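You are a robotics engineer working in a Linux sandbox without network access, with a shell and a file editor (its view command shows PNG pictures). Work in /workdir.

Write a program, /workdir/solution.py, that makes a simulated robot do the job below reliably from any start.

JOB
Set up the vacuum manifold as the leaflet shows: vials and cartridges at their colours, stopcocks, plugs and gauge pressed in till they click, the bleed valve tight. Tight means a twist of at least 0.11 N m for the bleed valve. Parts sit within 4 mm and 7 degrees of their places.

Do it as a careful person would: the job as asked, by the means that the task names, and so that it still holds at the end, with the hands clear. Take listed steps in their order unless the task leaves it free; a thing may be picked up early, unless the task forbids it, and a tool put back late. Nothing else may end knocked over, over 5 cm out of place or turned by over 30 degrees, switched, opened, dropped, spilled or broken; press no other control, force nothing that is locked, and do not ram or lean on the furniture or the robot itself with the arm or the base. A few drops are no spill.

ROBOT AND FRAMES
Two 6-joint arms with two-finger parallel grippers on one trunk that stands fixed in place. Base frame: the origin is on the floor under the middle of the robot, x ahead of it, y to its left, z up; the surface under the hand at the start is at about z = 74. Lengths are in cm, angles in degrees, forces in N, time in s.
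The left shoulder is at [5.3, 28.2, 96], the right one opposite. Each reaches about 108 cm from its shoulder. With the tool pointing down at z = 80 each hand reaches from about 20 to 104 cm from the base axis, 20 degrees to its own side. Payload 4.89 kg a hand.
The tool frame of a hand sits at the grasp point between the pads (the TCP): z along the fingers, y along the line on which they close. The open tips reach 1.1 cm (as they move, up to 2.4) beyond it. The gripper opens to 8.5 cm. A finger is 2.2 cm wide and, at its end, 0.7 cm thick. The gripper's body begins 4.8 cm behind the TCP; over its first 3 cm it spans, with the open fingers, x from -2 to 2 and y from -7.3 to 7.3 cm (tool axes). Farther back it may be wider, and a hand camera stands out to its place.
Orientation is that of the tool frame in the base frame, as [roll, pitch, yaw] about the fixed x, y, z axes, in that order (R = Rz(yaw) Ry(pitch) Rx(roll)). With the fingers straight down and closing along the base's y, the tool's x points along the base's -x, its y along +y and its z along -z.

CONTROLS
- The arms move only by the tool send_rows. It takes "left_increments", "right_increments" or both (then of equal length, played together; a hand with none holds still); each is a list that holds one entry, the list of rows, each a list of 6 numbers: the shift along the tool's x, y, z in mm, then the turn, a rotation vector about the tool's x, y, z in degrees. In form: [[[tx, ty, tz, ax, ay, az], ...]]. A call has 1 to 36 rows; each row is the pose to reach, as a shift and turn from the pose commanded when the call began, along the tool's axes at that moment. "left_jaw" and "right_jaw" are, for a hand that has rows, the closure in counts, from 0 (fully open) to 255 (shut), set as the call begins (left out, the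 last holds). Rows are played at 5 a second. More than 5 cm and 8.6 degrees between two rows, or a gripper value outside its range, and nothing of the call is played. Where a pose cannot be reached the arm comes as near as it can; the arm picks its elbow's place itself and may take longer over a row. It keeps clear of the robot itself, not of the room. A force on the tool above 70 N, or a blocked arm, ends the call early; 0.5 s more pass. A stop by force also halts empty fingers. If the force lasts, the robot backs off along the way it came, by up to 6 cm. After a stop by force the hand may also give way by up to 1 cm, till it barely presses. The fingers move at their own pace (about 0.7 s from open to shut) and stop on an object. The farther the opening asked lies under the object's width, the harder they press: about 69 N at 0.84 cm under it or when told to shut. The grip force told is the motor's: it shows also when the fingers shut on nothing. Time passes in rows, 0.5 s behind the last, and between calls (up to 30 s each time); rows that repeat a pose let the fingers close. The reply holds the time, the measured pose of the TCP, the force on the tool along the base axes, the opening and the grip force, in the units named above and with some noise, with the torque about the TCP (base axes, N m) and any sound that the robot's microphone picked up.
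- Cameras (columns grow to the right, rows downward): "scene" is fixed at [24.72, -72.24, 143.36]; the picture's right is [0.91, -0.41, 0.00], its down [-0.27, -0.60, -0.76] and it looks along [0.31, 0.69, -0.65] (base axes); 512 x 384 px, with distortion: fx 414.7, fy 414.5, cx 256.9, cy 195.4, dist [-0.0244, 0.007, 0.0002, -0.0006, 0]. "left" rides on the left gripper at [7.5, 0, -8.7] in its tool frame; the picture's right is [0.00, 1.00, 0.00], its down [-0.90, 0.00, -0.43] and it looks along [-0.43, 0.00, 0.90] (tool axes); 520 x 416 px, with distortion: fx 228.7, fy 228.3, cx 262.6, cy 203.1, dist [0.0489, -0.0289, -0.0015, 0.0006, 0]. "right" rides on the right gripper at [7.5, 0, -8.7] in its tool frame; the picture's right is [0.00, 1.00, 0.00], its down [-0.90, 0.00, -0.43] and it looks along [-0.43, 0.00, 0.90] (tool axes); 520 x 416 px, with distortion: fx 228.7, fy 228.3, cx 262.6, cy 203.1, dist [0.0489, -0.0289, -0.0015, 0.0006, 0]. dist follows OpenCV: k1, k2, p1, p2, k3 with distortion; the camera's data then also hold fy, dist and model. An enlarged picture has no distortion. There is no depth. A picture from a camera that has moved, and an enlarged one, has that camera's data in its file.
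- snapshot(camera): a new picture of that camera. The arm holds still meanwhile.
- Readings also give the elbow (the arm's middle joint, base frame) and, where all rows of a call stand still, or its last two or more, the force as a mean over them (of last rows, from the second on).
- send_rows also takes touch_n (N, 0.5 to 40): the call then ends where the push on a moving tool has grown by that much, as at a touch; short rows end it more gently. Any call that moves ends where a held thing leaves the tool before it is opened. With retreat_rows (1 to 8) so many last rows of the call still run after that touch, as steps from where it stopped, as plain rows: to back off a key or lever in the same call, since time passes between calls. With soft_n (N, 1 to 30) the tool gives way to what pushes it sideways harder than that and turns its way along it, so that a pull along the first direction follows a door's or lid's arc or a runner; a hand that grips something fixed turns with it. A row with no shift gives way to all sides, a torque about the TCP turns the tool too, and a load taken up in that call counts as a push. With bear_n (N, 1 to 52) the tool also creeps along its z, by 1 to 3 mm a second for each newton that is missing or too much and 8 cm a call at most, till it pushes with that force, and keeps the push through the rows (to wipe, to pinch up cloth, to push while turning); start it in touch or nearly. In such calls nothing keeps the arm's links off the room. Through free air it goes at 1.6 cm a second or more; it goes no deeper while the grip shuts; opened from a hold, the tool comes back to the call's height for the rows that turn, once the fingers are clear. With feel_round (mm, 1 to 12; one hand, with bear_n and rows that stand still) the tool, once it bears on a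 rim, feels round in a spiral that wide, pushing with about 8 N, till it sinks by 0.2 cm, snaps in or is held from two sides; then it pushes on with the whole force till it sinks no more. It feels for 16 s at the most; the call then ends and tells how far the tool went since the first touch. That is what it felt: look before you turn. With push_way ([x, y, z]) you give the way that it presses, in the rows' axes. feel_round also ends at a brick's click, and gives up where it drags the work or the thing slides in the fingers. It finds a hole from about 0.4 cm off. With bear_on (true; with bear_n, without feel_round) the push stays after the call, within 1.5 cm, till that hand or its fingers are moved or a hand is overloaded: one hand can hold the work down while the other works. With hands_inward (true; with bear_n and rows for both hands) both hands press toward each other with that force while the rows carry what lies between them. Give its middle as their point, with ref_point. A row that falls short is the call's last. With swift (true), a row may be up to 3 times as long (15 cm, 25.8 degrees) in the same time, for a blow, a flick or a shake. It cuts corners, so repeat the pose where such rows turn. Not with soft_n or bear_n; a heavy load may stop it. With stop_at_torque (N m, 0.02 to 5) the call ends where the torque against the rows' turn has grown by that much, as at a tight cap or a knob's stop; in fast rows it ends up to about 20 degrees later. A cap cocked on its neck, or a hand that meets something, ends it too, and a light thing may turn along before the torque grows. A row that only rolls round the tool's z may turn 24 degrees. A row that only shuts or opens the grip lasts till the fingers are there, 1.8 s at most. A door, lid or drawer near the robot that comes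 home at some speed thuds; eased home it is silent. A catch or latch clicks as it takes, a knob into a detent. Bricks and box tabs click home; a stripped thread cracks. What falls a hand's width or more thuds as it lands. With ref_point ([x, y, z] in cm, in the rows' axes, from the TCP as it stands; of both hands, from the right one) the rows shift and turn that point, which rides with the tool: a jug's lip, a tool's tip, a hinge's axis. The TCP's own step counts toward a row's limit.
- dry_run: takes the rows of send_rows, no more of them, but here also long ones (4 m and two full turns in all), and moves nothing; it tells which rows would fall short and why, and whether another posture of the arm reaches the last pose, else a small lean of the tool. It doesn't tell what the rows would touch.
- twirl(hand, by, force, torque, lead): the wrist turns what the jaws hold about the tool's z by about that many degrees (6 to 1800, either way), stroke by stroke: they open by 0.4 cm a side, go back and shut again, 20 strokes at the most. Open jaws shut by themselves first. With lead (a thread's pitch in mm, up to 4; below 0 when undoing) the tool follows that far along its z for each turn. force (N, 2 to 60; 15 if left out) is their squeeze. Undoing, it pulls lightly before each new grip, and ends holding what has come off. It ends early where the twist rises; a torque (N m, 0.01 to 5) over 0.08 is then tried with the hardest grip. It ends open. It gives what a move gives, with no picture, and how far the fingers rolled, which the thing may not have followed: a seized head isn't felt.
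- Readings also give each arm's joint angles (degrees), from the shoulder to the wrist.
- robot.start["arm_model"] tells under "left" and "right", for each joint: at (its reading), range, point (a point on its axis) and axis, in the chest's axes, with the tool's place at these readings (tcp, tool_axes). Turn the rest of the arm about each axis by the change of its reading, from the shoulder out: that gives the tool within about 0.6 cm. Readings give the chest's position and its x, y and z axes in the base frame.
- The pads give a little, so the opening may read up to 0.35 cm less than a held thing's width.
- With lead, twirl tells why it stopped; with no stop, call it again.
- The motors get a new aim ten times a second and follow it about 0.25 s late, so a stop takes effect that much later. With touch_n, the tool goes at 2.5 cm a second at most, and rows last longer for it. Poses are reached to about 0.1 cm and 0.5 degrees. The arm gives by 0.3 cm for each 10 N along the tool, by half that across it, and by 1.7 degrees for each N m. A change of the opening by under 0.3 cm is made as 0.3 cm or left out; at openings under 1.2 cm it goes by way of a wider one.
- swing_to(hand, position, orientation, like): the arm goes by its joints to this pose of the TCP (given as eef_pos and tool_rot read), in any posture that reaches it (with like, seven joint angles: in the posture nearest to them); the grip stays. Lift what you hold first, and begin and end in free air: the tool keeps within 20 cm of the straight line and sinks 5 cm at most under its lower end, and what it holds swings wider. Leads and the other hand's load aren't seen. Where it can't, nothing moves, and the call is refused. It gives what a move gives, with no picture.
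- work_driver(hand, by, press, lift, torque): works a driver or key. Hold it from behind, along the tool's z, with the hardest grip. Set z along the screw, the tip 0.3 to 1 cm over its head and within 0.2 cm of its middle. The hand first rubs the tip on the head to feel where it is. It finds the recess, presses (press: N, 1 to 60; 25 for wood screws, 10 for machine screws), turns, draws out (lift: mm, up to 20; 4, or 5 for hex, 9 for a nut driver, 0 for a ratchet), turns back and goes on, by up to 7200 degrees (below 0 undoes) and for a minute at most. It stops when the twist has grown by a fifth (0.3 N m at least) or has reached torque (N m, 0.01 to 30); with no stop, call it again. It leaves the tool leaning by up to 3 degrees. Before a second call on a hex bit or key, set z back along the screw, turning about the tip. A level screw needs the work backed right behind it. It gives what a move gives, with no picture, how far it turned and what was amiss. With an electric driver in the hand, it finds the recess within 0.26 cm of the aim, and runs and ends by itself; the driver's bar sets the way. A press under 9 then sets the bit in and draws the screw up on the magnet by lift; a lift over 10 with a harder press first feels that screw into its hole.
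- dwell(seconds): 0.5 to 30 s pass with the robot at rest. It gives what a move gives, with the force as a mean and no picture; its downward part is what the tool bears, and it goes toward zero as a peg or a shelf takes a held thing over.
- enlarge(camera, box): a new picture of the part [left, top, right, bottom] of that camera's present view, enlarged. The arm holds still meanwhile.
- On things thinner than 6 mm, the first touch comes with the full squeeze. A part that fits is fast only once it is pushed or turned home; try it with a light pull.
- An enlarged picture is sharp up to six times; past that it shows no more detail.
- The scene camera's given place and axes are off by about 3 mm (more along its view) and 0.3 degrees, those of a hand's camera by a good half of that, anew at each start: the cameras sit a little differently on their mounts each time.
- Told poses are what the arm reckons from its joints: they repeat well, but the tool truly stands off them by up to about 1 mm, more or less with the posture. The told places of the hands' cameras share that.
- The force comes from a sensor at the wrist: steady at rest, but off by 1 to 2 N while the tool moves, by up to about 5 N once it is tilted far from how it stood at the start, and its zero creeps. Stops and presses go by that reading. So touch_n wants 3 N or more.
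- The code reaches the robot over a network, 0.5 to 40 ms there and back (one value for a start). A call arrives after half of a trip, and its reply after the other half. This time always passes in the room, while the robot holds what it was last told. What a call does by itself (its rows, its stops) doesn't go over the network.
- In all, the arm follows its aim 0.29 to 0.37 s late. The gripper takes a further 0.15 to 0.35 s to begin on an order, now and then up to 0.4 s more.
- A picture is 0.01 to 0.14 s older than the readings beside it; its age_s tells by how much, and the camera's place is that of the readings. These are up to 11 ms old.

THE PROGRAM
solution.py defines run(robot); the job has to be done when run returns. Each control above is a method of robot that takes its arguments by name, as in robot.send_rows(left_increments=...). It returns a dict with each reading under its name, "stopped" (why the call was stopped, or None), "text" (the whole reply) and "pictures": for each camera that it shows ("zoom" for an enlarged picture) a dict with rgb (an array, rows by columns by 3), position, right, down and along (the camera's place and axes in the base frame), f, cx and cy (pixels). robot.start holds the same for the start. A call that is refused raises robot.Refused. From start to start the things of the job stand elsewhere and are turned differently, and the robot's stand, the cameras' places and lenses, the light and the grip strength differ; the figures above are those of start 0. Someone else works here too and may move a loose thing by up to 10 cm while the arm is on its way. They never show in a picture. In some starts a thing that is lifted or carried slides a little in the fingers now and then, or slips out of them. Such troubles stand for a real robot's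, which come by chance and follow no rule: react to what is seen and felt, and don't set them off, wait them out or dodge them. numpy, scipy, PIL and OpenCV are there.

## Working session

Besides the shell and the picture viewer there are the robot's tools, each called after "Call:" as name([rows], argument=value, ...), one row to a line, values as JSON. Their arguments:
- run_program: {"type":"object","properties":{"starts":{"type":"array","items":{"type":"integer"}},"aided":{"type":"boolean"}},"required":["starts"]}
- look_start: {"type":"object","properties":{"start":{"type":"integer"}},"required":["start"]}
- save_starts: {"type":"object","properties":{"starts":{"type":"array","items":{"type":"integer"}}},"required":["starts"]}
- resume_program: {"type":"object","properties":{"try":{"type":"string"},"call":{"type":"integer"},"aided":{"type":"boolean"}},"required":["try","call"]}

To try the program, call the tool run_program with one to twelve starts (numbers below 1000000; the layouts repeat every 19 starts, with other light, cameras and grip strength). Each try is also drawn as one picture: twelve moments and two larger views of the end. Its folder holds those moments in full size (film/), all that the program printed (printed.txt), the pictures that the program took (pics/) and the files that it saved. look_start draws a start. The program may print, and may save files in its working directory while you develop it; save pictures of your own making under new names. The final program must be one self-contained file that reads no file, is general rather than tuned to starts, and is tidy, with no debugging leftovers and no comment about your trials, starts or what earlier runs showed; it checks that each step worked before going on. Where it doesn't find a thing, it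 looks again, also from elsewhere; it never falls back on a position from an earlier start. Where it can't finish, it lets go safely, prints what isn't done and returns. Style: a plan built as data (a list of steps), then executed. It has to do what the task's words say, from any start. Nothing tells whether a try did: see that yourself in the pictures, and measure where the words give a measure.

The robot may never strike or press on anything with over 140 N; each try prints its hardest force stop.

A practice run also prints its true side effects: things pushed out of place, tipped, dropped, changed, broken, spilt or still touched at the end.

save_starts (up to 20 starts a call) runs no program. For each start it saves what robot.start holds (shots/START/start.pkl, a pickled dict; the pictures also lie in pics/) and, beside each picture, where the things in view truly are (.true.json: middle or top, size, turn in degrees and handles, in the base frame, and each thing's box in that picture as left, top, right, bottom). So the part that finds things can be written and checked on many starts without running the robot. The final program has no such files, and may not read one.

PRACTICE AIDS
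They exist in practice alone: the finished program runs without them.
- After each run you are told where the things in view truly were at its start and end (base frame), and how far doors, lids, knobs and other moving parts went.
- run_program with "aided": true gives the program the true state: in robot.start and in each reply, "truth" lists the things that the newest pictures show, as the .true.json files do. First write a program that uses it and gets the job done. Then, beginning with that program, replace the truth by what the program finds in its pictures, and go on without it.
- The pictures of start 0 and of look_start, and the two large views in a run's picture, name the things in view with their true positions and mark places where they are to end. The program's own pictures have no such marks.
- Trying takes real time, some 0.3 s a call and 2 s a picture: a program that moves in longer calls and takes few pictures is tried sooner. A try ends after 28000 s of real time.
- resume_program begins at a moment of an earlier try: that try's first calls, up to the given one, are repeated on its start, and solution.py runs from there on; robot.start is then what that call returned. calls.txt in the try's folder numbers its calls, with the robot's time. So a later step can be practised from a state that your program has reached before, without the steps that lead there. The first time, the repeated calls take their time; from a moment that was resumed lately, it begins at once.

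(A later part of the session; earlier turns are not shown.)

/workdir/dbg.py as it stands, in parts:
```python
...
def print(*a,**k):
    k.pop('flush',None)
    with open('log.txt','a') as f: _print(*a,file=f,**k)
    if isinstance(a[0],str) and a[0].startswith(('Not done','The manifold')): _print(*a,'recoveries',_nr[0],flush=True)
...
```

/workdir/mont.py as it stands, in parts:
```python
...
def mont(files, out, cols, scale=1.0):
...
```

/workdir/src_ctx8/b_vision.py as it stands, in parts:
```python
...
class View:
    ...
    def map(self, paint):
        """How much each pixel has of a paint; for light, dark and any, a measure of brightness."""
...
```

```bash
cd /workdir && cat src/h_skills.py src/g_moves.py
```

```text
# ------------------------------------------------------------------ skills

TIGHT, FIRM = 0.11, 52
PROBES = [np.zeros(3)] + [turn(Z, yaw) @ X * radius for radius, step in ((0.24, 60), (0.45, 40)) for yaw in range(0, 360, step)]


def proud(arm, pose):
    """How far the held part stands above this pose."""
    return arm.part.pose.p[2] - pose.p[2]


def check_hold(arm):
    """Measures how the held part sits in the fingers, where it may have slid or tipped."""
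    held = arm.part
    view = arm.look_at(held.middle, min(held.shape.reach * 1.2, 9))
    view.blocks.pop()
    across = arm.pose.R[:, 1]
    aside = unit(np.cross(across, held.axis if abs(across @ held.axis) < 0.9 else arm.pose.R[:, 2]))
    frame = np.c_[aside, across, np.cross(aside, across)]
    pivot = Z * held.pose.local(arm.pose(1.6 * Z))[2]

    def fitted(thing, loose):
        slack = (0.07 * loose, 0.05, 0.25 * loose, 0.4, 2.5 * loose, 4 * loose)
        return fit(thing, [view], (), slack, (0.3, 0.2, 0.12, 0.08, 0.05, 0.04), frame, pivot)

    found = fitted(held, 1)
    if found.match < 0.6:
        shifts = grid((0.6, 0.1), (0, 1), (1.4, 0.1)) @ frame.T
        tipped = [held.at(held.pose.turned(turn(across, tip), held.pose(pivot))) for tip in range(-24, 25, 4)]
        scores = np.array([slide(thing, [view], shifts, gap=0.08) for thing in tipped])
        tip, shift = np.unravel_index(scores.argmax(), scores.shape)
        slid = fitted(held.at(tipped[tip].pose.moved(shifts[shift])), 2)
        note("slid?", arm, view, found, slid)
        if slid.match > max(found.match + 0.2, 0.65) and slid.match * slid.seen > 1.3 * found.match * found.seen:
            found = slid
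    note("hold", arm, view, held, found)
    if found.match > 0.4:
        arm.held = found.at(arm.pose.inverse() @ found.pose)


def last_look(bench, arm, part):
    """Makes sure that a part is still there, and corrects its place across the line of sight."""
    view = arm.look_at(part.middle, min(part.shape.reach + 1.5, 9))
    near, far = (fit(part, [view], bench.things(part), (0.3, 0.3, 0.05, 0.5, 0.5, 1.5), (*first, 0.15, 0.1, 0.06),
                     swing(Z, view.eye - part.middle)) for first in ((0.2,), (0.5, 0.3)))
    again = far if far.match > near.match + 0.15 else near
    note("last", arm, view, part, again)
    if again.match > 0.35:
        part.pose = again.pose
    elif again.seen > 0.5 * view.outline(part)[4].sum():
        raise Trouble(f"the {part.name} is no longer where it was")


def feel_table(arm, grasp):
    """Brings the open fingertips down on the table, and lifts them so that they just clear it when they are shut."""
    start = arm.pose
    arm.follow([start.moved(-0.5 * Z)], pace=0.08, touch_n=4)
    longer = (tip_at(grasp.width) - tip_at(grasp.opening)) * -start.R[2, 2]
    state(arm, "table %.2f" % (arm.pose.p[2] - start.p[2]))
    arm.send([Pose(start.R, arm.pose.p + Z * (longer + 0.04))] * 2)


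def close_on(bench, arm, part, grasp, exact=True):
    """Grips a part as planned or, where that needn't be exact, by a narrower piece of it."""
    arm.travel(backed(part.pose @ grasp.pose, 5), bench.things(), gap=grasp.opening)
    arm.tried.append(part.pose @ grasp.pose)
    last_look(bench, arm, part)
    pose = part.pose @ grasp.pose
    arm.move(backed(pose, 3), pace=1.5)
    arm.follow([pose], pace=0.3, touch_n=8)
    if arm.pose.apart(pose)[0] > 0.4:
        raise Trouble(f"the fingers met something on their way to the {part.name}")
    if pose(hand_shape(round(grasp.width, 1)).hull)[:, 2].min() < TABLE + 0.2:
        feel_table(arm, grasp)
    arm.grip(max(grasp.width - grasp.squeeze, 0))
    state(arm, "grip")
    narrowest = grasp.width - 0.55
    if not exact and arm.room(arm.pose, bench.things(part), arm.gap) > -0.15:
        narrowest = min(narrowest, HOLDS[part.kind].width - 0.2)
    if arm.squeeze < 8 or not narrowest < arm.gap < grasp.width + 0.5:
        raise Trouble(f"the fingers missed the {part.name}")


def take(bench, pick):
    arm, part = pick.arm, pick.part
    close_on(bench, arm, part, pick.grasp, exact=pick.goal.base is not None)
    bench.loose.remove(part)
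    bench.taken_from = part.pose.moved(pick.exit[-1] * [1, 1, 0])
    held = arm.pose.inverse() @ part.pose
    arm.held, arm.held_gap = part.at(held.moved(Y * (pick.grasp.pose.inverse().p - held.p))), arm.gap
    arm.move(*[arm.pose.moved(shift) for shift in pick.exit], pace=1.0)


def withdraw(arm, opening):
    arm.grip(opening)
    arm.move(backed(arm.pose, 1.5), backed(arm.pose, 4), pace=1.0)


def let_go(bench, arm, opening, fast=False):
    """Opens the fingers and draws them back; gives the part as it was left."""
    part, arm.held = arm.part, None
    part.fast = fast
    bench.loose.append(part)
    withdraw(arm, opening)
    return part


def hover(bench, arm, goal):
    """Carries the held part over its goal; gives the pose that it is to have, as the camera sees both from there."""
    arm.travel(arm.holding(goal.pose.moved(Z * (goal.entry + 2.2))), bench.things())
    check_hold(arm)
    pose, part = goal.pose, arm.part
    if goal.base and part.name not in LARGE:
        view = arm.look_at(pose(Z * goal.entry), 9)
        base = fit(goal.base, [view], bench.things(goal.base), (0.15, 0.15, 0.06, 0.1, 0.1, 0.4), (0.3, 0.2, 0.12, 0.08, 0.06))
        note("aim", arm, view, goal.base, base)
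        if base.match > 0.4:
            pose = base.pose @ goal.base.pose.inverse() @ pose
        elif base.match < 0.3:
            raise Trouble(f"the {base.name} is no longer where it was")
    if not (goal.final and part.kind in ("stopcock", *LARGE)):
        pose = Pose(swing(part.axis, pose.R[:, 2]) @ part.pose.R, pose.p)
    if goal.final and arm.room(arm.holding(pose), bench.things(), arm.gap) < -0.05:
        raise Trouble(f"the {part.name} has slid too far in the fingers")
    arm.move(arm.holding(pose.moved(Z * (goal.entry + 1.8))), pace=1.0)
    arm.tare, arm.clicked = arm.force, False
    return pose


def touch_down(arm, pose):
    """Goes over a pose of the tool, and down toward it till something bears."""
    depth = arm.pose.p[2] - pose.p[2]
    if arm.pose.apart(pose.moved(Z * depth))[0] > 0.1:
        arm.move(pose.moved(Z * depth), pace=1.0)
    arm.follow([pose], pace=0.15 if depth < 5 else 0.3, touch_n=4)


def press(arm, most, depth):
    """Pushes straight down by this depth at most, giving way to the sides, till something clicks or bears so much."""
    lowest = arm.pose.p[2] - depth
    for _ in range(40):
        if arm.clicked or arm.load[2] > most - 1 or arm.pose.p[2] < lowest or not arm.lean(min(max(arm.load[2], 0) + 9, most + 3)):
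            break
    state(arm, "press %d" % _)


def relax(arm):
    """Takes the push and the side forces off what is under the tool."""
    for _ in range(6):
        if np.linalg.norm(arm.load - Z) < 2:
            break
        arm.lean(1 + 0.15 * max(arm.load[2], 0))
    state(arm, "relax")


def is_caught(arm):
    """Whether something keeps the held part from moving to either side."""
    across = unit(arm.pose.R[:, 1] * [1, 1, 0])
    for way in (across, -across):
        for _ in range(7):
            arm.send([arm.pose.moved(0.12 * way)] * 2)
            if arm.load @ way < -5:
                break
        else:
            return False
        state(arm, "caught %d" % _)
    relax(arm)
    return True


def landings(arm, pose):
    """Lowers the held part till it bears, each time a little beside the last; yields how far it is above the pose."""
    for shift in PROBES:
        touch_down(arm, arm.holding(pose.moved(shift - Z)))
        state(arm, "touch %.2f" % proud(arm, pose))
        yield proud(arm, pose)
        relax(arm)
        arm.move(arm.pose.moved(Z * 0.6), pace=1.0)
    raise Trouble(f"the {arm.held.name} doesn't find its place")


def set_down(bench, arm, goal):
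    """Sets the held part down at its goal."""
    pose = hover(bench, arm, goal)
    for height in landings(arm, pose):
        press(arm, 6, height + 1)
        if not goal.entry or proud(arm, pose) < min(goal.entry * 0.6, 1.5):
            relax(arm)
            return False


def press_in(bench, arm, goal):
    """Presses the held part into its port; tells whether it clicked."""
    pose = hover(bench, arm, goal)
    for height in landings(arm, pose):
        press(arm, 20, goal.entry + 0.7)
        if arm.clicked or proud(arm, pose) < height - 0.12:
            press(arm, FIRM, goal.entry + 0.5 - (height - proud(arm, pose)))
            relax(arm)
            if not (arm.clicked or is_caught(arm)):
                raise Trouble(f"the {arm.held.name} gave way in the fingers")
            return arm.clicked


def tamp(bench, arm, part):
    """Presses on a part that stands in its port with the shut fingertips; tells whether it clicked."""
    top, things = part.pose(Z * part.shape.high[2]), bench.things(part)
    poses = [Pose(turn(Z, yaw) @ DOWN, top + Z * tip_at(0)) for yaw in (0, 45, -45, 90, -90)]
    pose = max(poses, key=lambda pose: arm.room(pose.moved(-Z), things, 0, far=1.0))
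    arm.travel(pose.moved(Z * 2), bench.things(), gap=0)
    arm.tare, arm.clicked = arm.force, False
    touch_down(arm, pose.moved(-Z * 0.8))
    state(arm, "tamp")
    press(arm, FIRM + 4, 2.2)
    relax(arm)
    arm.move(arm.pose.moved(Z * 3), pace=1.5)
    return arm.clicked


def grip_in_place(bench, arm, part, pose):
    """Grips a part from above where it stands, so that it can be turned to this pose; gives the opening to let go with."""
    things = bench.things(part)
    options = [(grasp.cost + end[0], grasp, end[2]) for grasp in feasible(arm, part, grasps(part, (0,)), things)
               if (end := best_goal(arm, grasp, [Goal(pose)], things, {}))]
    if not options:
        raise Trouble(f"there is no way to turn the {part.name}")
    _, grasp, opening = min(options, key=lambda option: option[0])
    close_on(bench, arm, part, grasp)
    return opening


def turn_in_place(bench, arm, part, pose):
    """Turns a part in its port to the heading of this pose."""
    opening = grip_in_place(bench, arm, part, pose)
    way, start = wrap(heading(pose.R[:, 0]) - heading(part.pose.R[:, 0])), arm.pose
    arm.follow([start.turned(turn(Z, way * share), part.pose.p) for share in np.linspace(0, 1, int(abs(way) / 4) + 3)], stop_at_torque=0.4)
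    part.pose = part.pose.turned(turn(Z, heading(arm.pose.R @ start.R.T @ X)), part.pose.p)
    state(arm, "turn %.1f %s" % (way, arm.torque))
    withdraw(arm, opening)


def twist(arm, torque):
    """Turns what is between the fingers a little farther, with the hardest grip; tells whether it bears this torque."""
    if arm.joints[-1] > 120:
        arm.move(arm.pose @ Pose(turn(Z, -45)))
    arm.grip(0)
    reply = arm.send([arm.pose @ Pose(turn(Z, roll)) for roll in range(1, 31)], stop_at_torque=torque)
    state(arm, "twist %s" % arm.torque)
    return bool(reply["stopped"])


def tighten(arm):
    """Turns the valve that is between the fingers in its thread; tells whether it got tight."""
    for _ in range(6):
        reply = arm.read(arm.robot.twirl(hand=arm.side, by=1800, force=25, torque=1.5 * TIGHT, lead=0.8))
        state(arm, "twirl")
        if reply["stopped"] and twist(arm, 1.2 * TIGHT):
            return True
    return False


def screw_in(bench, arm, goal):
    """Sets the held part on its thread and, if it is held from above, screws it in; tells whether it is tight."""
    pose = hover(bench, arm, goal)
    next(landings(arm, pose))
    arm.send([arm.pose] * 5, bear_n=8, feel_round=3, push_way=(-Z @ arm.pose.R).tolist())
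    relax(arm)
    if angle(arm.pose.R[:, 2], -Z) > 8:
        return False
    part, arm.held = arm.held, None
    tight = tighten(arm)
    arm.held = part
    return tight


# --------------------------------------------------------- choosing a move

EASY = 1.6


def seat_goals(bench, step):
    """The place of a step, with each turn that the part may have there; the one that it should have comes first."""
    base = bench.named(step.base)[0]
    return sorted((Goal(base.pose @ Pose(turn(Z, yaw), step.seat), step.entry, base, True, cost)
                   for yaw, cost in step.turns.items()), key=lambda goal: goal.cost)


def rack_goals(bench, part):
    """The free holes of the part's own rack."""
    goals = []
    for rack in bench.named(rack_of(part.name)):
        for hole in rack.shape.holes:
            foot = rack.pose([*hole.at, rack_floor(part.name)])
            if not any(overlap(part.at(Pose(p=foot)), other) for other in bench.loose):
                goals += [Goal(Pose(turn(Z, yaw), foot), hole.z - rack_floor(part.name), rack, cost=1.0) for yaw in ANY_TURN]
    return goals


def places_on(bench, arm, nearest):
    """A grid of places on the arm's side of the table, within the area where things stood."""
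    places = np.array([[x, y * arm.sign, TABLE] for x in range(nearest, 84, 3) for y in range(-6, 52, 3)], float)
    return places[[bench.margin(place) > 2 for place in places]]


def clear_spots(bench, arm, part):
    """Places on the table with room around them, the roomiest and nearest first."""
    things, places = bench.things(part), places_on(bench, arm, 42) + Z * 1.5
    room = np.min([thing.distance(places) for thing in things], axis=0)
    worth = np.minimum(room, 9) - 0.04 * np.linalg.norm(places - part.middle, axis=1)
    spots = []
    for k in np.argsort(-worth):
        if room[k] > part.shape.reach + 1 and all(np.linalg.norm(places[k] - spot) > 8 for spot in spots):
            spots.append(places[k])
    return spots[:3]


def table_goals(part, spot, yaw, tilt):
    """The part at a spot, tilted with its head toward yaw: as it is rolled now, and rolled otherwise."""
    level = part.axis * [1, 1, 0] if abs(part.axis[2]) < 0.999 else X
    R = turn(Z, yaw - heading(level)) @ swing(part.axis, turn(np.cross(Z, level), tilt) @ Z) @ part.pose.R
    goals = []
    for roll in ANY_TURN:
        pose = Pose(R @ turn(Z, roll), spot - R @ (Z * part.shape.middle))
        goals.append(Goal(pose.moved(Z * (TABLE - part.at(pose).bottom)), cost=0.004 * abs(wrap(roll))))
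    return goals


def roomy_goals(bench, arm, part, tilts):
    """Places where there is room on the table for a large part that is tilted so far about its length."""
    things, goals = bench.things(part), []
    for place, yaw in itertools.product(places_on(bench, arm, 36), range(0, 180, 15)):
        footprint = Pose(turn(Z, yaw), place)(part.shape.hull)
        ends = footprint[part.shape.hull[:, 1].argmin()], footprint[part.shape.hull[:, 1].argmax()]
        if min(map(bench.margin, ends)) > -2 and (room := clearance(footprint, things, 3)) > 1.2:
            for flip, tilt in itertools.product((0, 180), tilts):
                pose = Pose(turn(Z, yaw + flip) @ turn(Y, tilt), place)
                goals.append(Goal(pose.moved(Z * (TABLE - part.at(pose).bottom)),
                                  cost=0.01 * np.linalg.norm(place - part.middle) + 0.1 * (3 - room)))
    return goals


def straight_move(bench, arm, part, step, things):
    """A way to bring the part to its place with one grasp, or None."""
    return plan_pick(arm, part, feasible(arm, part, grasps(part, step.slants), things), seat_goals(bench, step), things)


def move_to_rack(bench, arm, part, things):
    return plan_pick(arm, part, feasible(arm, part, grasps(part, SLANTS), things), rack_goals(bench, part), things)


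def move_aside(bench, arm, part, onward=lambda laid, things: 0):
    """A way to put the part down in the clear, in a pose not yet tried from which the way onward costs little; or None."""
    things, best, least = bench.things(part), None, np.inf
    options = feasible(arm, part, grasps(part, SLANTS), things)
    if abs(part.axis[2]) < 0.7:
        options = sorted(options + feasible(arm, part, pinches(part), things, 0.0), key=lambda grasp: grasp.cost)
    if any(way_out(arm, part, grasp, things) for grasp in options):
        tilts = (90, 107, 180) if part.axis[2] < -0.9 else (90,)
        for spot, tilt, yaw in itertools.product(clear_spots(bench, arm, part), tilts, (135, 180, 90, -135, 45, -90, 0, -45)):
            goals = table_goals(part, spot, yaw * arm.sign, tilt)
            tried = any(np.linalg.norm(pose.p - goals[0].pose.p) < 1 for pose in bench.detours)
            if least >= EASY and not tried and (pick := plan_pick(arm, part, options, goals, things)):
                if (cost := onward(part.at(pick.goal.pose), things)) < least:
                    best, least = pick, cost
    return best


def move_upright(bench, arm, part):
    """A way to stand a large part that has tipped over on its foot, or to raise it so far that it settles there; or None."""
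    things = bench.things(part)
    ways = [(grasps(part, SLANTS), (0,))] + [(clamps(part), (40, -40))] * (part.name == "carrier")
    for candidates, tilts in ways:
        options = feasible(arm, part, candidates, things)
        if options and (pick := plan_pick(arm, part, options, roomy_goals(bench, arm, part, tilts), things)):
            return pick
    return None


def detour(bench, arm, part, step):
    """A way to stand the part in its rack, or to lay it down elsewhere, so that it can be grasped better; or None."""
    def seated(laid, things):
        onward = straight_move(bench, arm, laid, step, things)
        return onward.cost if onward and onward.cost < EASY else np.inf

    def racked(laid, things):
        onward = move_to_rack(bench, arm, laid, things)
        return onward.cost - 0.6 if onward else np.inf

    if part.name in LARGE:
        return part.axis[2] < 0.9 and move_upright(bench, arm, part)
    return (step.slants != (0,) and move_aside(bench, arm, part, seated)
            or move_to_rack(bench, arm, part, bench.things(part)) or move_aside(bench, arm, part, racked))


def plan_move(bench, step, parts):
    """The next move toward a step: straight to its place, or by a detour, or of a part that is in the way."""
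    impatience = 0.4 * len(bench.detours)
    for rank in (0, 1):
        pairs = [(bench.arms_for(part.middle)[rank], part) for part in parts]
        picks = []
        for arm, part in sorted(pairs, key=lambda pair: -pair[1].axis[2]):
            if all(pick.cost > 0.6 for pick in picks) and (pick := straight_move(bench, arm, part, step, bench.things(part))):
                picks.append(pick)
        best = min(picks, key=lambda pick: pick.cost, default=None)
        if best and best.cost < EASY + impatience:
            return best
        for arm, part in pairs:
            if pick := detour(bench, arm, part, step):
                picks.append(pick._replace(cost=pick.cost + 0.6 + impatience))
                if pick.cost < EASY:
                    break
        if picks:
            return min(picks, key=lambda pick: pick.cost)
    for part in parts:
        for other in sorted(bench.loose, key=lambda thing: thing.distance(part.middle[None])[0])[:3]:
            if other.name not in LARGE and np.linalg.norm(other.middle - part.middle) < 8:
                for arm in bench.arms_for(other.middle):
                    if pick := move_aside(bench, arm, other):
                        return pick
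    raise Trouble(f"there is no way to take the {step.part}")
```

```bash
cd /workdir && cat src/d_arm.py src/f_grasp.py
```

```text
# ---------------------------------------------------------------- the arms

OPEN = 8.5
GIVE = np.array([0.015, 0.015, 0.03])
DOWN = np.diag([-1.0, 1.0, -1.0])
MOUNT = Pose(turn(Y, -25.53) @ turn(Z, 90), (7.5, 0, -8.7))
WIDE = 132, 30, 392, 238
FINGER_BOXES = (100, 220, 230, 324), (295, 220, 425, 324)


class Trouble(Exception):
    """A step can't go on as it was planned."""


def tip_at(gap):
    """How far the fingertips reach beyond the TCP at this opening."""
    return np.sqrt(5.75 ** 2 - (gap / 2 - 0.57) ** 2) - 3.3


@functools.lru_cache(None)
def hand_shape(gap):
    """The gripper in the tool's frame; its hull takes in the camera too."""
    half, tip = gap / 2, tip_at(gap)
    pieces = [Box(span(2.0), span(3.8), (-10, -4.8), None), Box(span(2.0), span(6.3 + 0.12 * gap), (-9.5, -5.8), None),
              Box((-5.4, -2.0), span(2.2), (-11.8, -8.1), None), Rod(3.8, (-20, -9.5), None)]
    for s in (-1, 1):
        for wide, inner, outer, back, front in ((1.1, 0, 0.7, 3.75, 0), (0.75, 0.7, 1.4, 3.75, 0.8), (1.4, 0.3, 2.1, 4.4, 3.5),
                                                (1.6, 0.8, 3.2, 5.1, 4.4), (1.95, 1.5, 4.0, tip + 5.8, 5.1)):
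            pieces.append(Box(span(wide), sorted((s * (half + inner), s * (half + outer))), (tip - back, tip - front), None))
    shape, camera = Shape(pieces), Shape([Box((2.0, 9.8), span(2.2), (-11.2, -8.1), None)])
    fine, coarse = shape.skin(0.4), shape.skin(1.2)
    points = np.vstack([fine[fine[:, 2] > tip - 3], coarse[coarse[:, 2] <= tip - 3], camera.skin(1.2)])
    shape.hull = points[shape.distance(points) > -0.01]
    return shape


def finger_shape():
    """The edges of the open fingers that a hand's camera sees."""
    shape = Shape([Box((0, 0), (0, 0), (0, 0), None)])
    rows = []
    for s in (-1, 1):
        for a, b, outward, paint in (((1.1, 4.405, 0.7), (1.1, 4.405, -2.56), -Y, "light"),
                                     ((1.1, 4.89, -0.9), (1.1, 4.89, -2.56), Y, "light"),
                                     ((1.1, 4.455, -2.66), (1.1, 4.84, -2.66), -Z, "light"),
                                     ((-0.7, 4.27, 1.1), (0.7, 4.27, 1.1), Z, "dark"),
                                     ((-1.1, 4.27, 0.7), (-1.1, 4.27, -1.9), -X, "dark")):
            a, b, outward = np.array([a, b, outward]) * [1, s, 1]
            rows += [np.r_[a + (b - a) * share, unit(b - a), unit(MOUNT.p - a), outward,
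                           PAINTS.index(paint), np.linalg.norm(b - a) / 12, 1] for share in (np.arange(12) + 0.5) / 12]
    shape.edges = np.array(rows)
    return shape


def clearance(points, things, far=3.0):
    """How far the points keep from the things, up to far."""
    least, columns = far, np.ascontiguousarray(points.T)
    for thing in things:
        shape, pose = thing.shape, thing.pose
        off = pose.R.T @ columns - (pose.p @ pose.R + shape.middle)[:, None]
        inside = np.abs(off) < ((shape.high - shape.low) / 2 + least)[:, None]
        near = inside[0] & inside[1] & inside[2]
        if near.any():
            least = min(least, shape.distance(off[:, near].T + shape.middle).min())
        if least <= 0:
            break
    return least


class Chain:
    """An arm's joints, by the robot's own model of them."""

    def __init__(self, model, chest):
        self.live = np.linalg.norm(model["axis"], axis=1) > 0.5
        self.home, self.limits = np.array(model["at"])[self.live], np.array(model["range"])[self.live]
        self.axes = unit(np.array(model["axis"])[self.live]) @ chest.R.T
        self.points = chest(np.array(model["point"])[self.live])
        self.tool = chest @ Pose(np.array(model["tool_axes"]).T, model["tcp"])

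    def place(self, joints):
        """The tool's pose, and a point and the direction of each joint's axis."""
        moved, points, axes = Pose(), [], []
        turns = Rotation.from_rotvec(self.axes * np.radians(joints - self.home)[:, None]).as_matrix()
        for point, axis, R in zip(self.points, self.axes, turns):
            points.append(moved(point))
            axes.append(moved.R @ axis)
            moved = moved @ Pose(R, point - R @ point)
        return moved @ self.tool, np.array(points), np.array(axes)

    def solve(self, pose):
        """The joint angles for a pose, in the arm's usual posture and clear of their limits; or None."""
        joints = self.home.copy()
        level = swing(pose.R[:, 2], self.tool.R[:, 2]) @ pose.R
        joints[-1] += heading(self.tool.R.T @ level[:, 0]) * np.sign(self.axes[-1] @ self.tool.R[:, 2])
        for _ in range(25):
            now, points, axes = self.place(joints)
            error = np.r_[pose.p - now.p, 30 * Rotation.from_matrix(pose.R @ now.R.T).as_rotvec()]
            if np.linalg.norm(error) < 0.03:
                joints[-1] = wrap(joints[-1])
                inside = (joints > self.limits[:, 0] + 6) & (joints < self.limits[:, 1] - 6)
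                return joints if inside.all() and joints[2] > 14 and 15 < joints[4] < 165 else None
            slopes = np.c_[np.cross(axes, now.p - points), 30 * axes]
            step = np.degrees(slopes @ np.linalg.solve(slopes.T @ slopes + np.eye(6), error))
            joints += step * min(1, 25 / np.abs(step).max())
        return None

    def links(self, joints):
        """Points along the middle of the forearm and the wrist."""
        _, (*_, elbow, first, second, flange), axes = self.place(joints)
        points = elbow, first, second, second + axes[4] * (axes[4] @ (flange - second)), flange
        return np.vstack([np.linspace(a, b, 8) for a, b in zip(points, points[1:])])


class Arm:
    def __init__(self, robot, side):
        self.robot, self.side, self.sign = robot, side, 1 if side == "left" else -1
        start = robot.start
        self.chain = Chain(start["arm_model"][side], Pose(np.array(start["chest axes"]).T, start["chest position"]))
        self.clicked, self.tried, self.tare = False, [], np.zeros(3)
        self.read(start)
        self.lens, self.mount, self.balance = start["pictures"][side], MOUNT, np.ones(3)
        self.held = self.held_gap = self.dropped = None
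        self.parking = Pose(DOWN, (46, 58 * self.sign, 106))

    @property
    def parked(self):
        return self.pose.apart(self.parking)[0] < 2

    @property
    def part(self):
        """The held part, where it is now."""
        return self.held.at(self.pose @ self.held.pose)

    def holding(self, pose):
        """The pose of the tool that puts the held part at this pose."""
        return pose @ self.held.pose.inverse()

    def read(self, reply):
        reading = lambda name: np.array(reply[f"{self.side}_{name}"], float)
        self.pose = Pose(Rotation.from_euler("xyz", reading("tool_rot"), degrees=True).as_matrix(), reading("eef_pos"))
        self.gap, self.squeeze = float(reading("finger_gap")), float(reading("grasp_force"))
        self.force, self.torque = reading("ft_force"), reading("wrist_torque")
        self.joints = reading("joint angles")[self.chain.live]
        self.clicked |= any(sound in str(reply.get("heard")) for sound in ("snap", "click"))
        return reply

    def send(self, poses, gap=None, **options):
        """Plays the poses as rows, until one call is stopped."""
        if gap is not None:
            options[f"{self.side}_jaw"] = int(np.clip(round(255 * (1 - gap / OPEN)), 0, 255))
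        for first in range(0, len(poses), 36):
            steps = [self.pose.inverse() @ pose for pose in poses[first:first + 36]]
            rows = [np.r_[10 * s.p, Rotation.from_matrix(s.R).as_rotvec(degrees=True)].tolist() for s in steps]
            reply = self.read(self.robot.send_rows(**{f"{self.side}_increments": [rows]}, **options))
            if self.held and (self.squeeze < 5 or self.gap < 0.25):
                self.dropped, self.held = self.part, None
                raise Trouble(f"the {self.dropped.name} slipped out of the fingers")
            if self.held and abs(self.gap - self.held_gap) > 0.25:
                self.held_gap = self.gap
                raise Trouble(f"the {self.held.name} has turned in the fingers")
            if reply["stopped"]:
                break
        return reply

    def follow(self, corners, pace=3.5, **options):
        """Moves in straight lines through the poses, by so many cm a row, and slower toward the end."""
        poses = [self.pose]
        for pose in corners:
            distance, degrees = poses[-1].apart(pose)
            count = max(1, int(np.ceil(max(distance / pace, degrees / 7))))
            poses += [poses[-1].toward(pose, (k + 1) / count) for k in range(count)]
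        return self.send(poses[1:-1] + [poses[-2].toward(poses[-1], 0.7), poses[-1], poses[-1]], **options)

    def move(self, *corners, **options):
        """Like follow, through free air."""
        reply = self.follow(corners, **options)
        if not reply["stopped"] and self.pose.apart(corners[-1])[0] > 0.12:
            reply = self.follow(corners[-1:], **options)
        if reply["stopped"] or self.pose.apart(corners[-1])[0] > 0.8:
            raise Trouble(f"the {self.side} arm was stopped short ({reply['stopped']})")

    def grip(self, gap):
        self.send([self.pose] * 3, gap)

    @property
    def load(self):
        return self.force - self.tare

    def lean(self, push):
        """Shifts the tool by as much as brings it nearer to pushing straight down with this force; tells whether the arm is free."""
        give = self.pose.R @ np.diag(GIVE) @ self.pose.R.T
        along = give[2] if self.load[2] > 2 else Z * give[2, 2]
        reply = self.send([self.pose.moved(give @ (self.load * [1, 1, 0]) + along * (self.load[2] - push))] * 3)
        return not reply["stopped"] and "leant on" not in reply["text"]

    def room(self, pose, things, gap, held=None, far=3.0):
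        """How far the hand at this pose, with what it holds, keeps from the things."""
        points = hand_shape(round(gap, 1)).hull
        if held:
            points = np.vstack([points, held.pose(held.shape.hull)])
        near = [t for t in things if np.linalg.norm(t.middle - pose.p) < t.shape.reach + 22 + far]
        return clearance(pose(points), near, far)

    def reach(self, pose, things):
        """The joint angles for a pose if the arm keeps off itself, the trunk, the table and the things there; or None."""
        joints = self.chain.solve(pose)
        if joints is not None and 25 < joints[4] < 140:
            links = self.chain.links(joints)
            off_trunk = (links[:, 0] + np.maximum(links[:, 2] - 92, 0)).min() > 23
            if off_trunk and links[:, 2].min() > TABLE + 10.3 and clearance(links, things, 9) > 8:
                return joints
        return None

    def route(self, goal, things):
        """A free way to the goal: up, across by the joints, and down."""
        carried = hand_shape(round(self.gap, 1)).hull
        if self.held:
            carried = np.vstack([carried, self.held.pose(self.held.shape.hull)])
        here = self.pose
        tight = min(self.room(pose, things, self.gap, self.held) for pose in (here, goal))
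        for height, back in itertools.product((6, 11, 16, 23, 29), (0, 0.6)):
            ends = [pose.moved((Z - back * X) * max(TABLE + height - pose(carried)[:, 2].min(), 0)) for pose in (here, goal)]
            first, last = (self.chain.solve(pose) for pose in ends)
            if last is None:
                continue
            first = self.joints if first is None else np.r_[first[:-1], self.joints[-1] + wrap(first[-1] - self.joints[-1])]
            count = int(max(np.abs(last - first).max() / 12, ends[0].apart(ends[1])[0] / 5)) + 1
            across = [self.chain.place(joints)[0] for joints in np.linspace(first, last, count + 1)[1:-1]]
            upright = [a.toward(b, share) for a, b in ((here, ends[0]), (goal, ends[1])) for share in (0.25, 0.5, 0.75, 1)]
            if (all(self.room(pose, things, self.gap, self.held) > min(tight - 0.1, 0.8) for pose in upright)
                    and all(pose(carried)[:, 2].min() > TABLE + 4 and self.room(pose, things, self.gap, self.held) > 2
                            for pose in across)):
                return [pose for pose in [ends[0], *across, ends[1]] if pose.apart(here)[0] + pose.apart(here)[1] > 0.3] + [goal]
        raise Trouble(f"the {self.side} arm finds no free way")

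    def travel(self, goal, things, **options):
        self.move(*self.route(goal, things), **options)

    def picture(self, box):
        return self.robot.enlarge(camera=self.side, box=[int(v) for v in box])["pictures"]["zoom"]

    def look(self, box=WIDE):
        blocks = [Thing("hand", self.pose, hand_shape(round(self.gap, 1)))] + ([self.part] if self.held else [])
        return View(self.picture(box), self.pose @ self.mount, self.balance, blocks)

    def look_at(self, point, half):
        """A view that is enlarged to show so many cm round the point."""
        local = (self.pose @ self.mount).local(point)
        size = np.array(self.lens["rgb"].shape[1::-1])
        at = local[:2] / local[2] * self.lens["f"] + [self.lens["cx"], self.lens["cy"]]
        reach = size * np.clip(half * self.lens["f"] / local[2] / size[1], 0.09, 0.3)
        at = np.clip(at, reach, size - reach)
        return self.look(np.r_[at - reach, at + reach])

    def calibrate(self):
        """Finds how the camera truly sits on the hand from the open fingers, and its colour cast from the table."""
        pictures = [self.picture(box) for box in FINGER_BOXES]
        views = [View(picture, MOUNT) for picture in pictures]
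        fingers = Thing("fingers", Pose(), finger_shape())
        shifts, scores = grid(*[(0.6, 0.06)] * 3), 0
        for view in views:
            points, _, normal, paints, lengths = view.outline(fingers)
            at, across = view.project(points[:, None] + shifts), 4 * normal[:, None]
            scores = scores + lengths @ view.contrast(at - across, at + across, paints)
        fingers = fit(fingers.at(Pose(p=shifts[scores.argmax()])), views, (), (1, 1, 1, 0.2, 0.2, 0.3), (0.08, 0.06, 0.04, 0.04))
        if fingers.match > 0.3:
            self.mount = fingers.pose.inverse() @ MOUNT


# ------------------------------------------------------- choosing a grasp

ANY_TURN = range(0, 360, 15)
SLANTS = (0, *(sign * slant for slant in (30, 42, 54, 66, 78, 90, 110, 130, 150) for sign in (1, -1)), 180)

# width: where the pads grip; widest: what they must pass; depths: of a grip along the axis, from the top;
# levels: of a slanted grip, from the tip; squeeze: how far under the width the jaws are sent.
Hold = namedtuple("Hold", "width widest depths levels squeeze")
HOLDS = {
    "valve": Hold(2.58, 2.58, (1.15,), (2.4,), OPEN),
    "gauge": Hold(4.18, 4.18, (1.7, 1.2), (3.4,), OPEN),
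    "carrier": Hold(1.36, 1.36, (2.0,), (7.0, 6.2), OPEN),
    "lid": Hold(1.7, 1.7, (2.1,), (3.0,), OPEN),
    "vial": Hold(1.74, 1.78, (1.4, 1.0), (6.3,), 0.4),
    "plug": Hold(1.38, 1.38, (1.2,), (2.4, 2.7), OPEN),
    "stopcock": Hold(1.3, 1.3, (1.4, 0.55), (3.4, 3.9), OPEN),
    "cartridge": Hold(1.56, 2.02, (1.6,), (5.4, 4.4), 0.4),
}
Grasp = namedtuple("Grasp", "pose width widest opening squeeze cost")
# entry: how far above the goal the part meets the base that takes it; final: whether it is to stay there.
Goal = namedtuple("Goal", "pose entry base final cost", defaults=(0.0, None, False, 0.0))
Pick = namedtuple("Pick", "arm part grasp exit goal release cost")


def grasps(part, slants):
    """Ways to hold a part, as poses of the tool in the part's frame; a slant is the angle of the fingers to its axis."""
    hold, top = HOLDS[part.kind], part.shape.high[2]
    up = part.pose.R.T @ Z
    standing = abs(up[2]) > 0.97
    first = -heading(part.pose.R[:, 0]) * np.sign(up[2]) if standing else heading(up)
    rolls = first + np.array(ANY_TURN if abs(up[2]) > 0.7 else (0, 180))
    levels = hold.levels if up[2] > -0.9 else [level - lift for level in hold.levels[:1] for lift in (0.4, 0.85)]
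    for slant, roll in itertools.product(slants, rolls):
        R = turn(Z, roll) @ turn(Y, slant) @ DOWN
        tilt = angle(R[:, 2], -up)
        if tilt > 58:
            continue
        width, centre = hold.width if slant else hold.widest, np.zeros(3)
        if part.kind == "stopcock" and slant:
            lever = max(1.23 * abs(R[0, 1]) + 0.26 * abs(R[1, 1]), width / 2)
            width, centre = lever + width / 2, R[:, 1] * np.sign(R[0, 1]) * (lever - width / 2) / 2
        tip = tip_at(width)
        if slant == 0:
            anchors = [(top - depth, Z * tip, 0.1 * k) for k, depth in enumerate(hold.depths)]
        elif slant == 180:
            anchors = [(level + 0.7, Z * tip, 0) for level in hold.levels[:1]]
        else:
            outward = R.T @ turn(Z, roll) @ X * np.sign(slant)
            corner = Z * tip - X * 1.1 * np.clip(3 * outward[0], -1, 1)
            bites = [hold.width / 2 * share - 0.11 for share in ((1.2,) if standing else (1, 0.75))]
            anchors = [(level, corner + outward * min(bite, 1.2), 0.15 * k + 0.3 * j)
                       for k, level in enumerate(levels) for j, bite in enumerate(bites)]
        for level, anchor, cost in anchors:
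            pose, widest = Pose(R, centre + Z * level - R @ anchor), max(width, hold.widest)
            cost += 0.004 * max(tilt, min(abs(slant), 180 - abs(slant))) + 0.2 * (slant < 0)
            if hand_shape(round(width, 1)).distance(pose.local(part.shape.hull)).min() > -0.1:
                yield from (Grasp(pose, width, widest, widest + spare, hold.squeeze, cost + 0.25 * (spare < 1)) for spare in (1.3, 0.7))


def pinches(part):
    """Ways to pinch a lying part across any of its widths, well enough to move it into the clear."""
    points = part.pose(part.shape.skin(0.12))
    level, lifts = part.middle[2] - part.bottom, (0.12, 0.5) if part.bottom < TABLE + 0.25 else (-0.2, 0.12, 0.5)
    for yaw, tilt, lean in itertools.product(ANY_TURN, (0, 25, -25), (0, 15, -15)):
        R = turn(Z, heading(part.axis) + yaw) @ turn(Y, tilt) @ turn(X, lean) @ DOWN
        local = (points - part.middle) @ R
        for aside, lift in itertools.product(np.arange(-3, 3.1, 0.5), lifts):
            sink = (level - lift + aside * R[2, 0] - 1.1 * abs(R[2, 0])) / -R[2, 2] - 1.5 * abs(R[2, 1])
            between = local[(np.abs(local[:, 0] - aside) < 1.1) & (local[:, 2] < sink)]
            if len(between) < 20:
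                continue
            low, high = between[:, 1].min(), between[:, 1].max()
            a, b = between[between[:, 1] < low + 0.03], between[between[:, 1] > high - 0.03]
            skew = np.linalg.norm(np.maximum(0, np.maximum(a.min(0) - b.max(0), b.min(0) - a.max(0))[::2])) / (high - low)
            edge = min(min(1.1 - np.abs(side[:, 0] - aside).min(), sink - side[:, 2].min()) for side in (a, b))
            width, beside = high - low, np.ptp(local[np.abs(local[:, 0] - aside) < 1.35, 1])
            if skew < 0.4 and edge > 0.14 and beside < width + 0.2 < OPEN - 0.3:
                pose = Pose(R, part.middle + R @ (aside, (low + high) / 2, sink - tip_at(width)))
                for spare in (1.1, 0.5):
                    yield Grasp(part.pose.inverse() @ pose, width, width, min(width + spare, OPEN), HOLDS[part.kind].squeeze,
                                0.5 + 2 * skew + 1.5 * max(0.5 - edge, 0) + 0.005 * (abs(tilt) + 2 * abs(lean)) + 0.4 * (spare < 1))


def clamps(part):
    """Ways to hold the carrier between its foot and its top, where it lies on its side."""
    down = -X * np.sign(part.pose.R[2, 0])
    for flip, y, tilt in itertools.product((0, 180), (2.3, -2.3, 4.8, -4.8), (0, 20, -20)):
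        R = np.c_[np.cross(Z, down), Z, down] @ turn(Z, flip) @ turn(Y, tilt)
        pose = Pose(R, (0, y, CARRIER_TOP / 2) - R[:, 2] * tip_at(CARRIER_TOP))
        yield Grasp(pose, CARRIER_TOP, CARRIER_TOP, CARRIER_TOP + 1.6, OPEN, 0.1 * abs(y) + 0.01 * abs(tilt))


def backed(pose, distance):
    return pose.moved(-pose.R[:, 2] * distance)


def over_table(pose, gap):
    """Whether the fingertips clear the table, and the rest of the hand keeps well off it."""
    points = hand_shape(round(gap, 1)).hull
    return (points @ pose.R[2] - 0.56 * (points[:, 2] < -2)).min() + pose.p[2] > TABLE + 0.04


def ease(arm, pose, gap, things, least=0.1):
    """The cost of the hand going to a pose along its fingers: high where it is tight, None where it can't."""
    if not over_table(pose, gap):
        return None
    room = 0.7
    for distance in (0, 1, 2.5, 4.5):
        room = min(room, arm.room(backed(pose, distance), things, gap, far=0.7))
        if room < least:
            return None
    joints = arm.reach(pose, things)
    if joints is None or any(arm.reach(backed(pose, 5).moved(lift * Z), things) is None for lift in (0, 4)):
        return None
    return 2 * (0.7 - room) + 0.002 * abs(joints[-1])


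def way_out(arm, part, grasp, things):
    """The shifts by which a held part comes free, or None."""
    pose, hull = part.pose @ grasp.pose, part.pose(part.shape.hull)
    snug = clearance(hull, things, 0.15) - 0.06
    along = part.axis * [1, 1, 0]
    across = np.cross(Z, along)
    ways = [[]] + [[part.axis * 3.5]] * int(0.7 < part.axis[2] < 0.999) + [[0.15 * Z + shift * length] for length in (1.2, 2.5, 4) for shift in (along, across, -across, -along)]
    for way in ways:
        corners = [np.zeros(3), *way, (way[-1] if way else 0) + Z * 4]
        shifts = np.vstack([np.linspace(a, b, 7)[1:] for a, b in zip(corners, corners[1:])])
        if all(clearance(hull + s, things, 0.2) > snug and arm.room(pose.moved(s), things, grasp.width, far=0.2) > 0.08 for s in shifts):
            return corners[1:]
    return None


def feasible(arm, part, candidates, things, spread=9.0):
    """Those of the grasps that the arm can make where the part is, with their whole cost, the best first."""
    options, least = [], 9.0
    for grasp in sorted(candidates, key=lambda grasp: grasp.cost):
        if grasp.cost > least + spread:
            break
        pose = part.pose @ grasp.pose
        cost = ease(arm, pose, grasp.opening, things)
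        if cost is not None:
            tried = sum(distance < 0.4 and degrees < 10 for distance, degrees in map(pose.apart, arm.tried))
            options.append(grasp._replace(cost=grasp.cost + cost + 0.6 * tried))
            least = min(least, options[-1].cost)
    return sorted(options, key=lambda grasp: grasp.cost)


def best_goal(arm, grasp, goals, things, known):
    """The cost, the goal and the opening to let go with, for the goal that suits a grasp best; or None."""
    best = None
    ends = [(goal, goal.pose @ grasp.pose) for goal in goals]
    ends = sorted((end for end in ends if over_table(end[1], grasp.width)), key=lambda end: end[0].cost - 0.01 * np.vdot(DOWN, end[1].R))
    for (goal, pose), spare in itertools.product(ends, (0.5, 0)):
        release = grasp.widest + 0.45 + spare
        cost = goal.cost + 0.2 * (not spare) + 0.005 * max(np.degrees(np.arccos(min(-pose.R[2, 2], 1))) - 45, 0)
        if best and cost + 0.12 > best[0]:
            continue
        key = (*np.round(pose.p * 8), *np.round(pose.R.ravel() * 8), round(release, 1))
        if key not in known:
            neighbours = [thing for thing in things if thing.shape.reach < 5]
            free = arm.room(pose.moved(-0.25 * Z), neighbours, grasp.width, far=0.2) > 0.1
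            known[key] = ease(arm, pose, release, things) if free else None
        if known[key] is not None and (not best or cost + known[key] < best[0]):
            best = cost + known[key], goal, release
    return best


def plan_pick(arm, part, options, goals, things):
    """The best way to take a part with one of the grasps and to put it at one of the goals; or None."""
    best, known = None, {}
    for grasp in options:
        if best and grasp.cost >= best.cost - 0.12:
            break
        end = best_goal(arm, grasp, goals, things, known)
        if end and (not best or grasp.cost + end[0] < best.cost):
            way = way_out(arm, part, grasp, things)
            best = Pick(arm, part, grasp, way, end[1], end[2], grasp.cost + end[0]) if way else best
    return best
```

```bash
cd /workdir && ls runs/024_start100/pics | grep -v json | awk -F_ '$1>=330 && $1<=1700' | sed -n 1,140p | tr '\n' ' '; cat runs/024_start100/pics/000_left.json | head -30; cat mont.py
```

```text
1002_zoom.png 1004_zoom.png 1006_zoom.png 1008_zoom.png 1010_zoom.png 1014_zoom.png 1018_zoom.png 1020_zoom.png 1022_zoom.png 1024_zoom.png 1026_zoom.png 1029_zoom.png 1033_zoom.png 1035_zoom.png 1037_zoom.png 1039_zoom.png 1041_zoom.png 1044_zoom.png 1047_zoom.png 1049_zoom.png 1051_zoom.png 1053_zoom.png 1055_zoom.png 1058_zoom.png 1060_zoom.png 1062_zoom.png 1064_zoom.png 1066_zoom.png 1068_zoom.png 1072_zoom.png 1074_zoom.png 1076_zoom.png 1078_zoom.png 1081_zoom.png 1083_zoom.png 1085_zoom.png 1087_zoom.png 1089_zoom.png 1091_zoom.png 1093_zoom.png 1097_zoom.png 1099_zoom.png 1101_zoom.png 1103_zoom.png 1105_zoom.png 1107_zoom.png 1109_zoom.png 1111_zoom.png 1113_zoom.png 1116_zoom.png 1118_zoom.png 1120_zoom.png 1124_zoom.png 1126_zoom.png 1128_zoom.png 1130_zoom.png 1132_zoom.png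 1134_zoom.png 1136_zoom.png 1138_zoom.png 1140_zoom.png 1142_zoom.png 1144_zoom.png 1146_zoom.png 1151_zoom.png 1153_zoom.png 1155_zoom.png 1157_zoom.png 1159_zoom.png 1162_zoom.png 1164_zoom.png 1166_zoom.png 1168_zoom.png 1170_zoom.png 1172_zoom.png 1174_zoom.png 1179_zoom.png 1181_zoom.png 1183_zoom.png 1185_zoom.png 1187_zoom.png 1190_zoom.png 1195_zoom.png 1198_zoom.png 1200_zoom.png 1202_zoom.png 1204_zoom.png 1207_zoom.png 1211_zoom.png 1213_zoom.png 1215_zoom.png 1217_zoom.png 1219_zoom.png 1222_zoom.png 1226_zoom.png 1228_zoom.png 1230_zoom.png 1232_zoom.png 1234_zoom.png 1237_zoom.png 1241_zoom.png 1244_zoom.png 1246_zoom.png 1248_zoom.png 1250_zoom.png 1252_zoom.png 1254_zoom.png 1256_zoom.png 1258_zoom.png 1260_zoom.png 1262_zoom.png 1266_zoom.png 1269_zoom.png 1271_zoom.png 1273_zoom.png 1275_zoom.png 1277_zoom.png 1279_zoom.png 1281_zoom.png 1283_zoom.png 1285_zoom.png 1287_zoom.png 1291_zoom.png 1294_zoom.png 1297_zoom.png 1299_zoom.png 1301_zoom.png 1303_zoom.png 1305_zoom.png 1307_zoom.png 1310_zoom.png 1313_zoom.png 1315_zoom.png 1317_zoom.png 1322_zoom.png 1324_zoom.png 1326_zoom.png 1328_zoom.png 1330_zoom.png 1332_zoom.png {"position": [57.96, 45.75, 118.71], "right": [0.0022, 1.0, -0.0018], "down": [0.9023, -0.0012, 0.4311], "along": [0.4311, -0.0026, -0.9023], "f": 228.7, "cx": 262.6, "cy": 203.1, "fy": 228.3, "dist": [0.0489, -0.0289, -0.0015, 0.0006, 0], "model": "radial", "age_s": 0.021}import sys, cv2, numpy as np
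def mont(files, out, cols, scale=1.0):
    ims=[cv2.imread(f) for f in files]
    ims=[cv2.resize(i,None,fx=scale,fy=scale,interpolation=cv2.INTER_CUBIC if scale>1 else cv2.INTER_AREA) for i in ims]
    h=max(i.shape[0] for i in ims); w=max(i.shape[1] for i in ims)
    rows=(len(ims)+cols-1)//cols
    M=np.zeros((rows*h,cols*w,3),np.uint8)
    for k,i in enumerate(ims):
        M[(k//cols)*h:(k//cols)*h+i.shape[0],(k%cols)*w:(k%cols)*w+i.shape[1]]=i
    cv2.imwrite(out,M)
if __name__=='__main__':
    mont(sys.argv[4:],sys.argv[1],int(sys.argv[2]),float(sys.argv[3]))
```

```bash
cd /workdir && P=runs/024_start100/pics; python3 mont.py v/m.png 4 0.7 $(for n in 724 732 734 736 738 740 742 745 751 752 776 779 781 783 786 788; do echo $P/${n}_zoom.png; done)
```

```text
[ WARN:0@0.008] global loadsave.cpp:275 findDecoder imread_('runs/024_start100/pics/724_zoom.png'): can't open/read file: check file path/integrity
[ WARN:0@0.008] global loadsave.cpp:275 findDecoder imread_('runs/024_start100/pics/732_zoom.png'): can't open/read file: check file path/integrity
[ WARN:0@0.008] global loadsave.cpp:275 findDecoder imread_('runs/024_start100/pics/734_zoom.png'): can't open/read file: check file path/integrity
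[ WARN:0@0.008] global loadsave.cpp:275 findDecoder imread_('runs/024_start100/pics/736_zoom.png'): can't open/read file: check file path/integrity
[ WARN:0@0.008] global loadsave.cpp:275 findDecoder imread_('runs/024_start100/pics/738_zoom.png'): can't open/read file: check file path/integrity
[ WARN:0@0.022] global loadsave.cpp:275 findDecoder imread_('runs/024_start100/pics/745_zoom.png'): can't open/read file: check file path/integrity
[ WARN:0@0.022] global loadsave.cpp:275 findDecoder imread_('runs/024_start100/pics/751_zoom.png'): can't open/read file: check file path/integrity
[ WARN:0@0.022] global loadsave.cpp:275 findDecoder imread_('runs/024_start100/pics/752_zoom.png'): can't open/read file: check file path/integrity
[ WARN:0@0.022] global loadsave.cpp:275 findDecoder imread_('runs/024_start100/pics/776_zoom.png'): can't open/read file: check file path/integrity
[ WARN:0@0.022] global loadsave.cpp:275 findDecoder imread_('runs/024_start100/pics/779_zoom.png'): can't open/read file: check file path/integrity
[ WARN:0@0.034] global loadsave.cpp:275 findDecoder imread_('runs/024_start100/pics/786_zoom.png'): can't open/read file: check file path/integrity
[ WARN:0@0.034] global loadsave.cpp:275 findDecoder imread_('runs/024_start100/pics/788_zoom.png'): can't open/read file: check file path/integrity
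Traceback (most recent call last):
  File "/workdir/mont.py", line 12, in <module>
    mont(sys.argv[4:],sys.argv[1],int(sys.argv[2]),float(sys.argv[3]))
    ~~~~^^^^^^^^^^^^^^^^^^^^^^^^^^^^^^^^^^^^^^^^^^^^^^^^^^^^^^^^^^^^^^
  File "/workdir/mont.py", line 4, in mont
    ims=[cv2.resize(i,None,fx=scale,fy=scale,interpolation=cv2.INTER_CUBIC if scale>1 else cv2.INTER_AREA) for i in ims]
         ~~~~~~~~~~^^^^^^^^^^^^^^^^^^^^^^^^^^^^^^^^^^^^^^^^^^^^^^^^^^^^^^^^^^^^^^^^^^^^^^^^^^^^^^^^^^^^^^^
cv2.error: OpenCV(4.12.0) /io/opencv/modules/imgproc/src/resize.cpp:4208: error: (-215:Assertion failed) !ssize.empty() in function 'resize'
```

View /workdir/v/m.png

```text
The path /workdir/v/m.png does not exist. Please provide a valid path.
```

```bash
cd /workdir && P=runs/024_start100/pics; ls $P | grep png | sort -n | tr '\n' ' ' | cut -c1-1500; echo; grep enlarge runs/024_start100/calls.txt | awk '{printf "%s ",$1}' | cut -c1-500;  grep -c enlarge runs/024_start100/calls.txt; ls $P | grep -c zoom.png
```

```text
000_left.png 000_right.png 000_scene.png 004_zoom.png 005_zoom.png 007_zoom.png 009_zoom.png 012_zoom.png 014_zoom.png 016_zoom.png 019_zoom.png 021_zoom.png 023_zoom.png 026_zoom.png 028_zoom.png 030_zoom.png 033_zoom.png 037_zoom.png 038_zoom.png 041_zoom.png 043_zoom.png 045_zoom.png 048_zoom.png 050_zoom.png 052_zoom.png 055_zoom.png 057_zoom.png 059_zoom.png 062_zoom.png 064_zoom.png 066_zoom.png 071_zoom.png 073_zoom.png 075_zoom.png 078_zoom.png 080_zoom.png 082_zoom.png 085_zoom.png 092_zoom.png 093_zoom.png 113_zoom.png 115_zoom.png 118_zoom.png 126_zoom.png 129_zoom.png 132_zoom.png 135_zoom.png 137_zoom.png 141_zoom.png 143_zoom.png 145_zoom.png 148_zoom.png 152_zoom.png 154_zoom.png 156_zoom.png 158_zoom.png 165_zoom.png 166_zoom.png 187_zoom.png 189_zoom.png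 193_zoom.png 195_zoom.png 197_zoom.png 200_zoom.png 202_zoom.png 204_zoom.png 206_zoom.png 214_zoom.png 223_zoom.png 225_zoom.png 229_zoom.png 231_zoom.png 233_zoom.png 235_zoom.png 242_zoom.png 243_zoom.png 253_zoom.png 255_zoom.png 257_zoom.png 264_zoom.png 265_zoom.png 274_zoom.png 276_zoom.png 278_zoom.png 286_zoom.png 287_zoom.png 299_zoom.png 301_zoom.png 305_zoom.png 311_zoom.png 312_zoom.png 322_zoom.png 324_zoom.png 329_zoom.png 331_zoom.png 333_zoom.png 335_zoom.png 337_zoom.png 339_zoom.png 342_zoom.png 350_zoom.png 361_zoom.png 363_zoom.png 365_zoom.png 367_zoom.png 369_zoom.png 372_zoom.png 379_zoom.png 388_zoom.png 390_zoom.png 392_zoom.png 395_zoom.png 401_zoom.png 402_zoom.png 430_zoom.png 432

3 4 6 8 10 12 14 16 18 20 22 24 26 28 31 32 34 36 38 40 42 44 46 48 50 52 54 56 59 61 63 65 67 69 71 77 78 93 95 97 105 107 110 113 115 118 120 122 125 128 130 132 134 140 141 161 163 167 169 171 173 175 177 179 186 195 197 200 202 204 206 213 214 223 225 227 233 234 243 245 247 254 255 267 269 272 278 279 289 291 295 297 299 301 303 305 308 315 326 328 330 332 334 336 343 352 354 356 358 364 365 392 394 396 403 413 415 417 419 426 427 457 459 461 463 465 468 470 472 474 482 491 493 495 497 504 
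523
523
```

```bash
cd /workdir && cat > pics.py <<'E'
import sys,glob,os
from mont import mont
def pics(run):
    calls=[int(l.split()[0]) for l in open(run+'/calls.txt') if 'enlarge' in l]
    files=sorted(glob.glob(run+'/pics/*_zoom.png'),key=lambda f:int(os.path.basename(f).split('_')[0]))
    return dict(zip(calls,files))
if __name__=='__main__':
    d=pics(sys.argv[1]); a,b=map(int,sys.argv[2:4]); cols=int(sys.argv[4]); sc=float(sys.argv[5])
    sel=[c for c in d if a<=c<=b]; print(sel); print([os.path.basename(d[c]) for c in sel])
    mont([d[c] for c in sel],'v/m.png',cols,sc)
E
python3 pics.py runs/024_start100 718 786 4 0.6
```

```text
[718, 720, 722, 724, 732, 734, 736, 738, 740, 742, 745, 751, 752, 776, 779, 781, 783, 786]
['766_zoom.png', '768_zoom.png', '770_zoom.png', '773_zoom.png', '781_zoom.png', '783_zoom.png', '785_zoom.png', '787_zoom.png', '789_zoom.png', '791_zoom.png', '794_zoom.png', '801_zoom.png', '802_zoom.png', '826_zoom.png', '829_zoom.png', '831_zoom.png', '833_zoom.png', '836_zoom.png']
```

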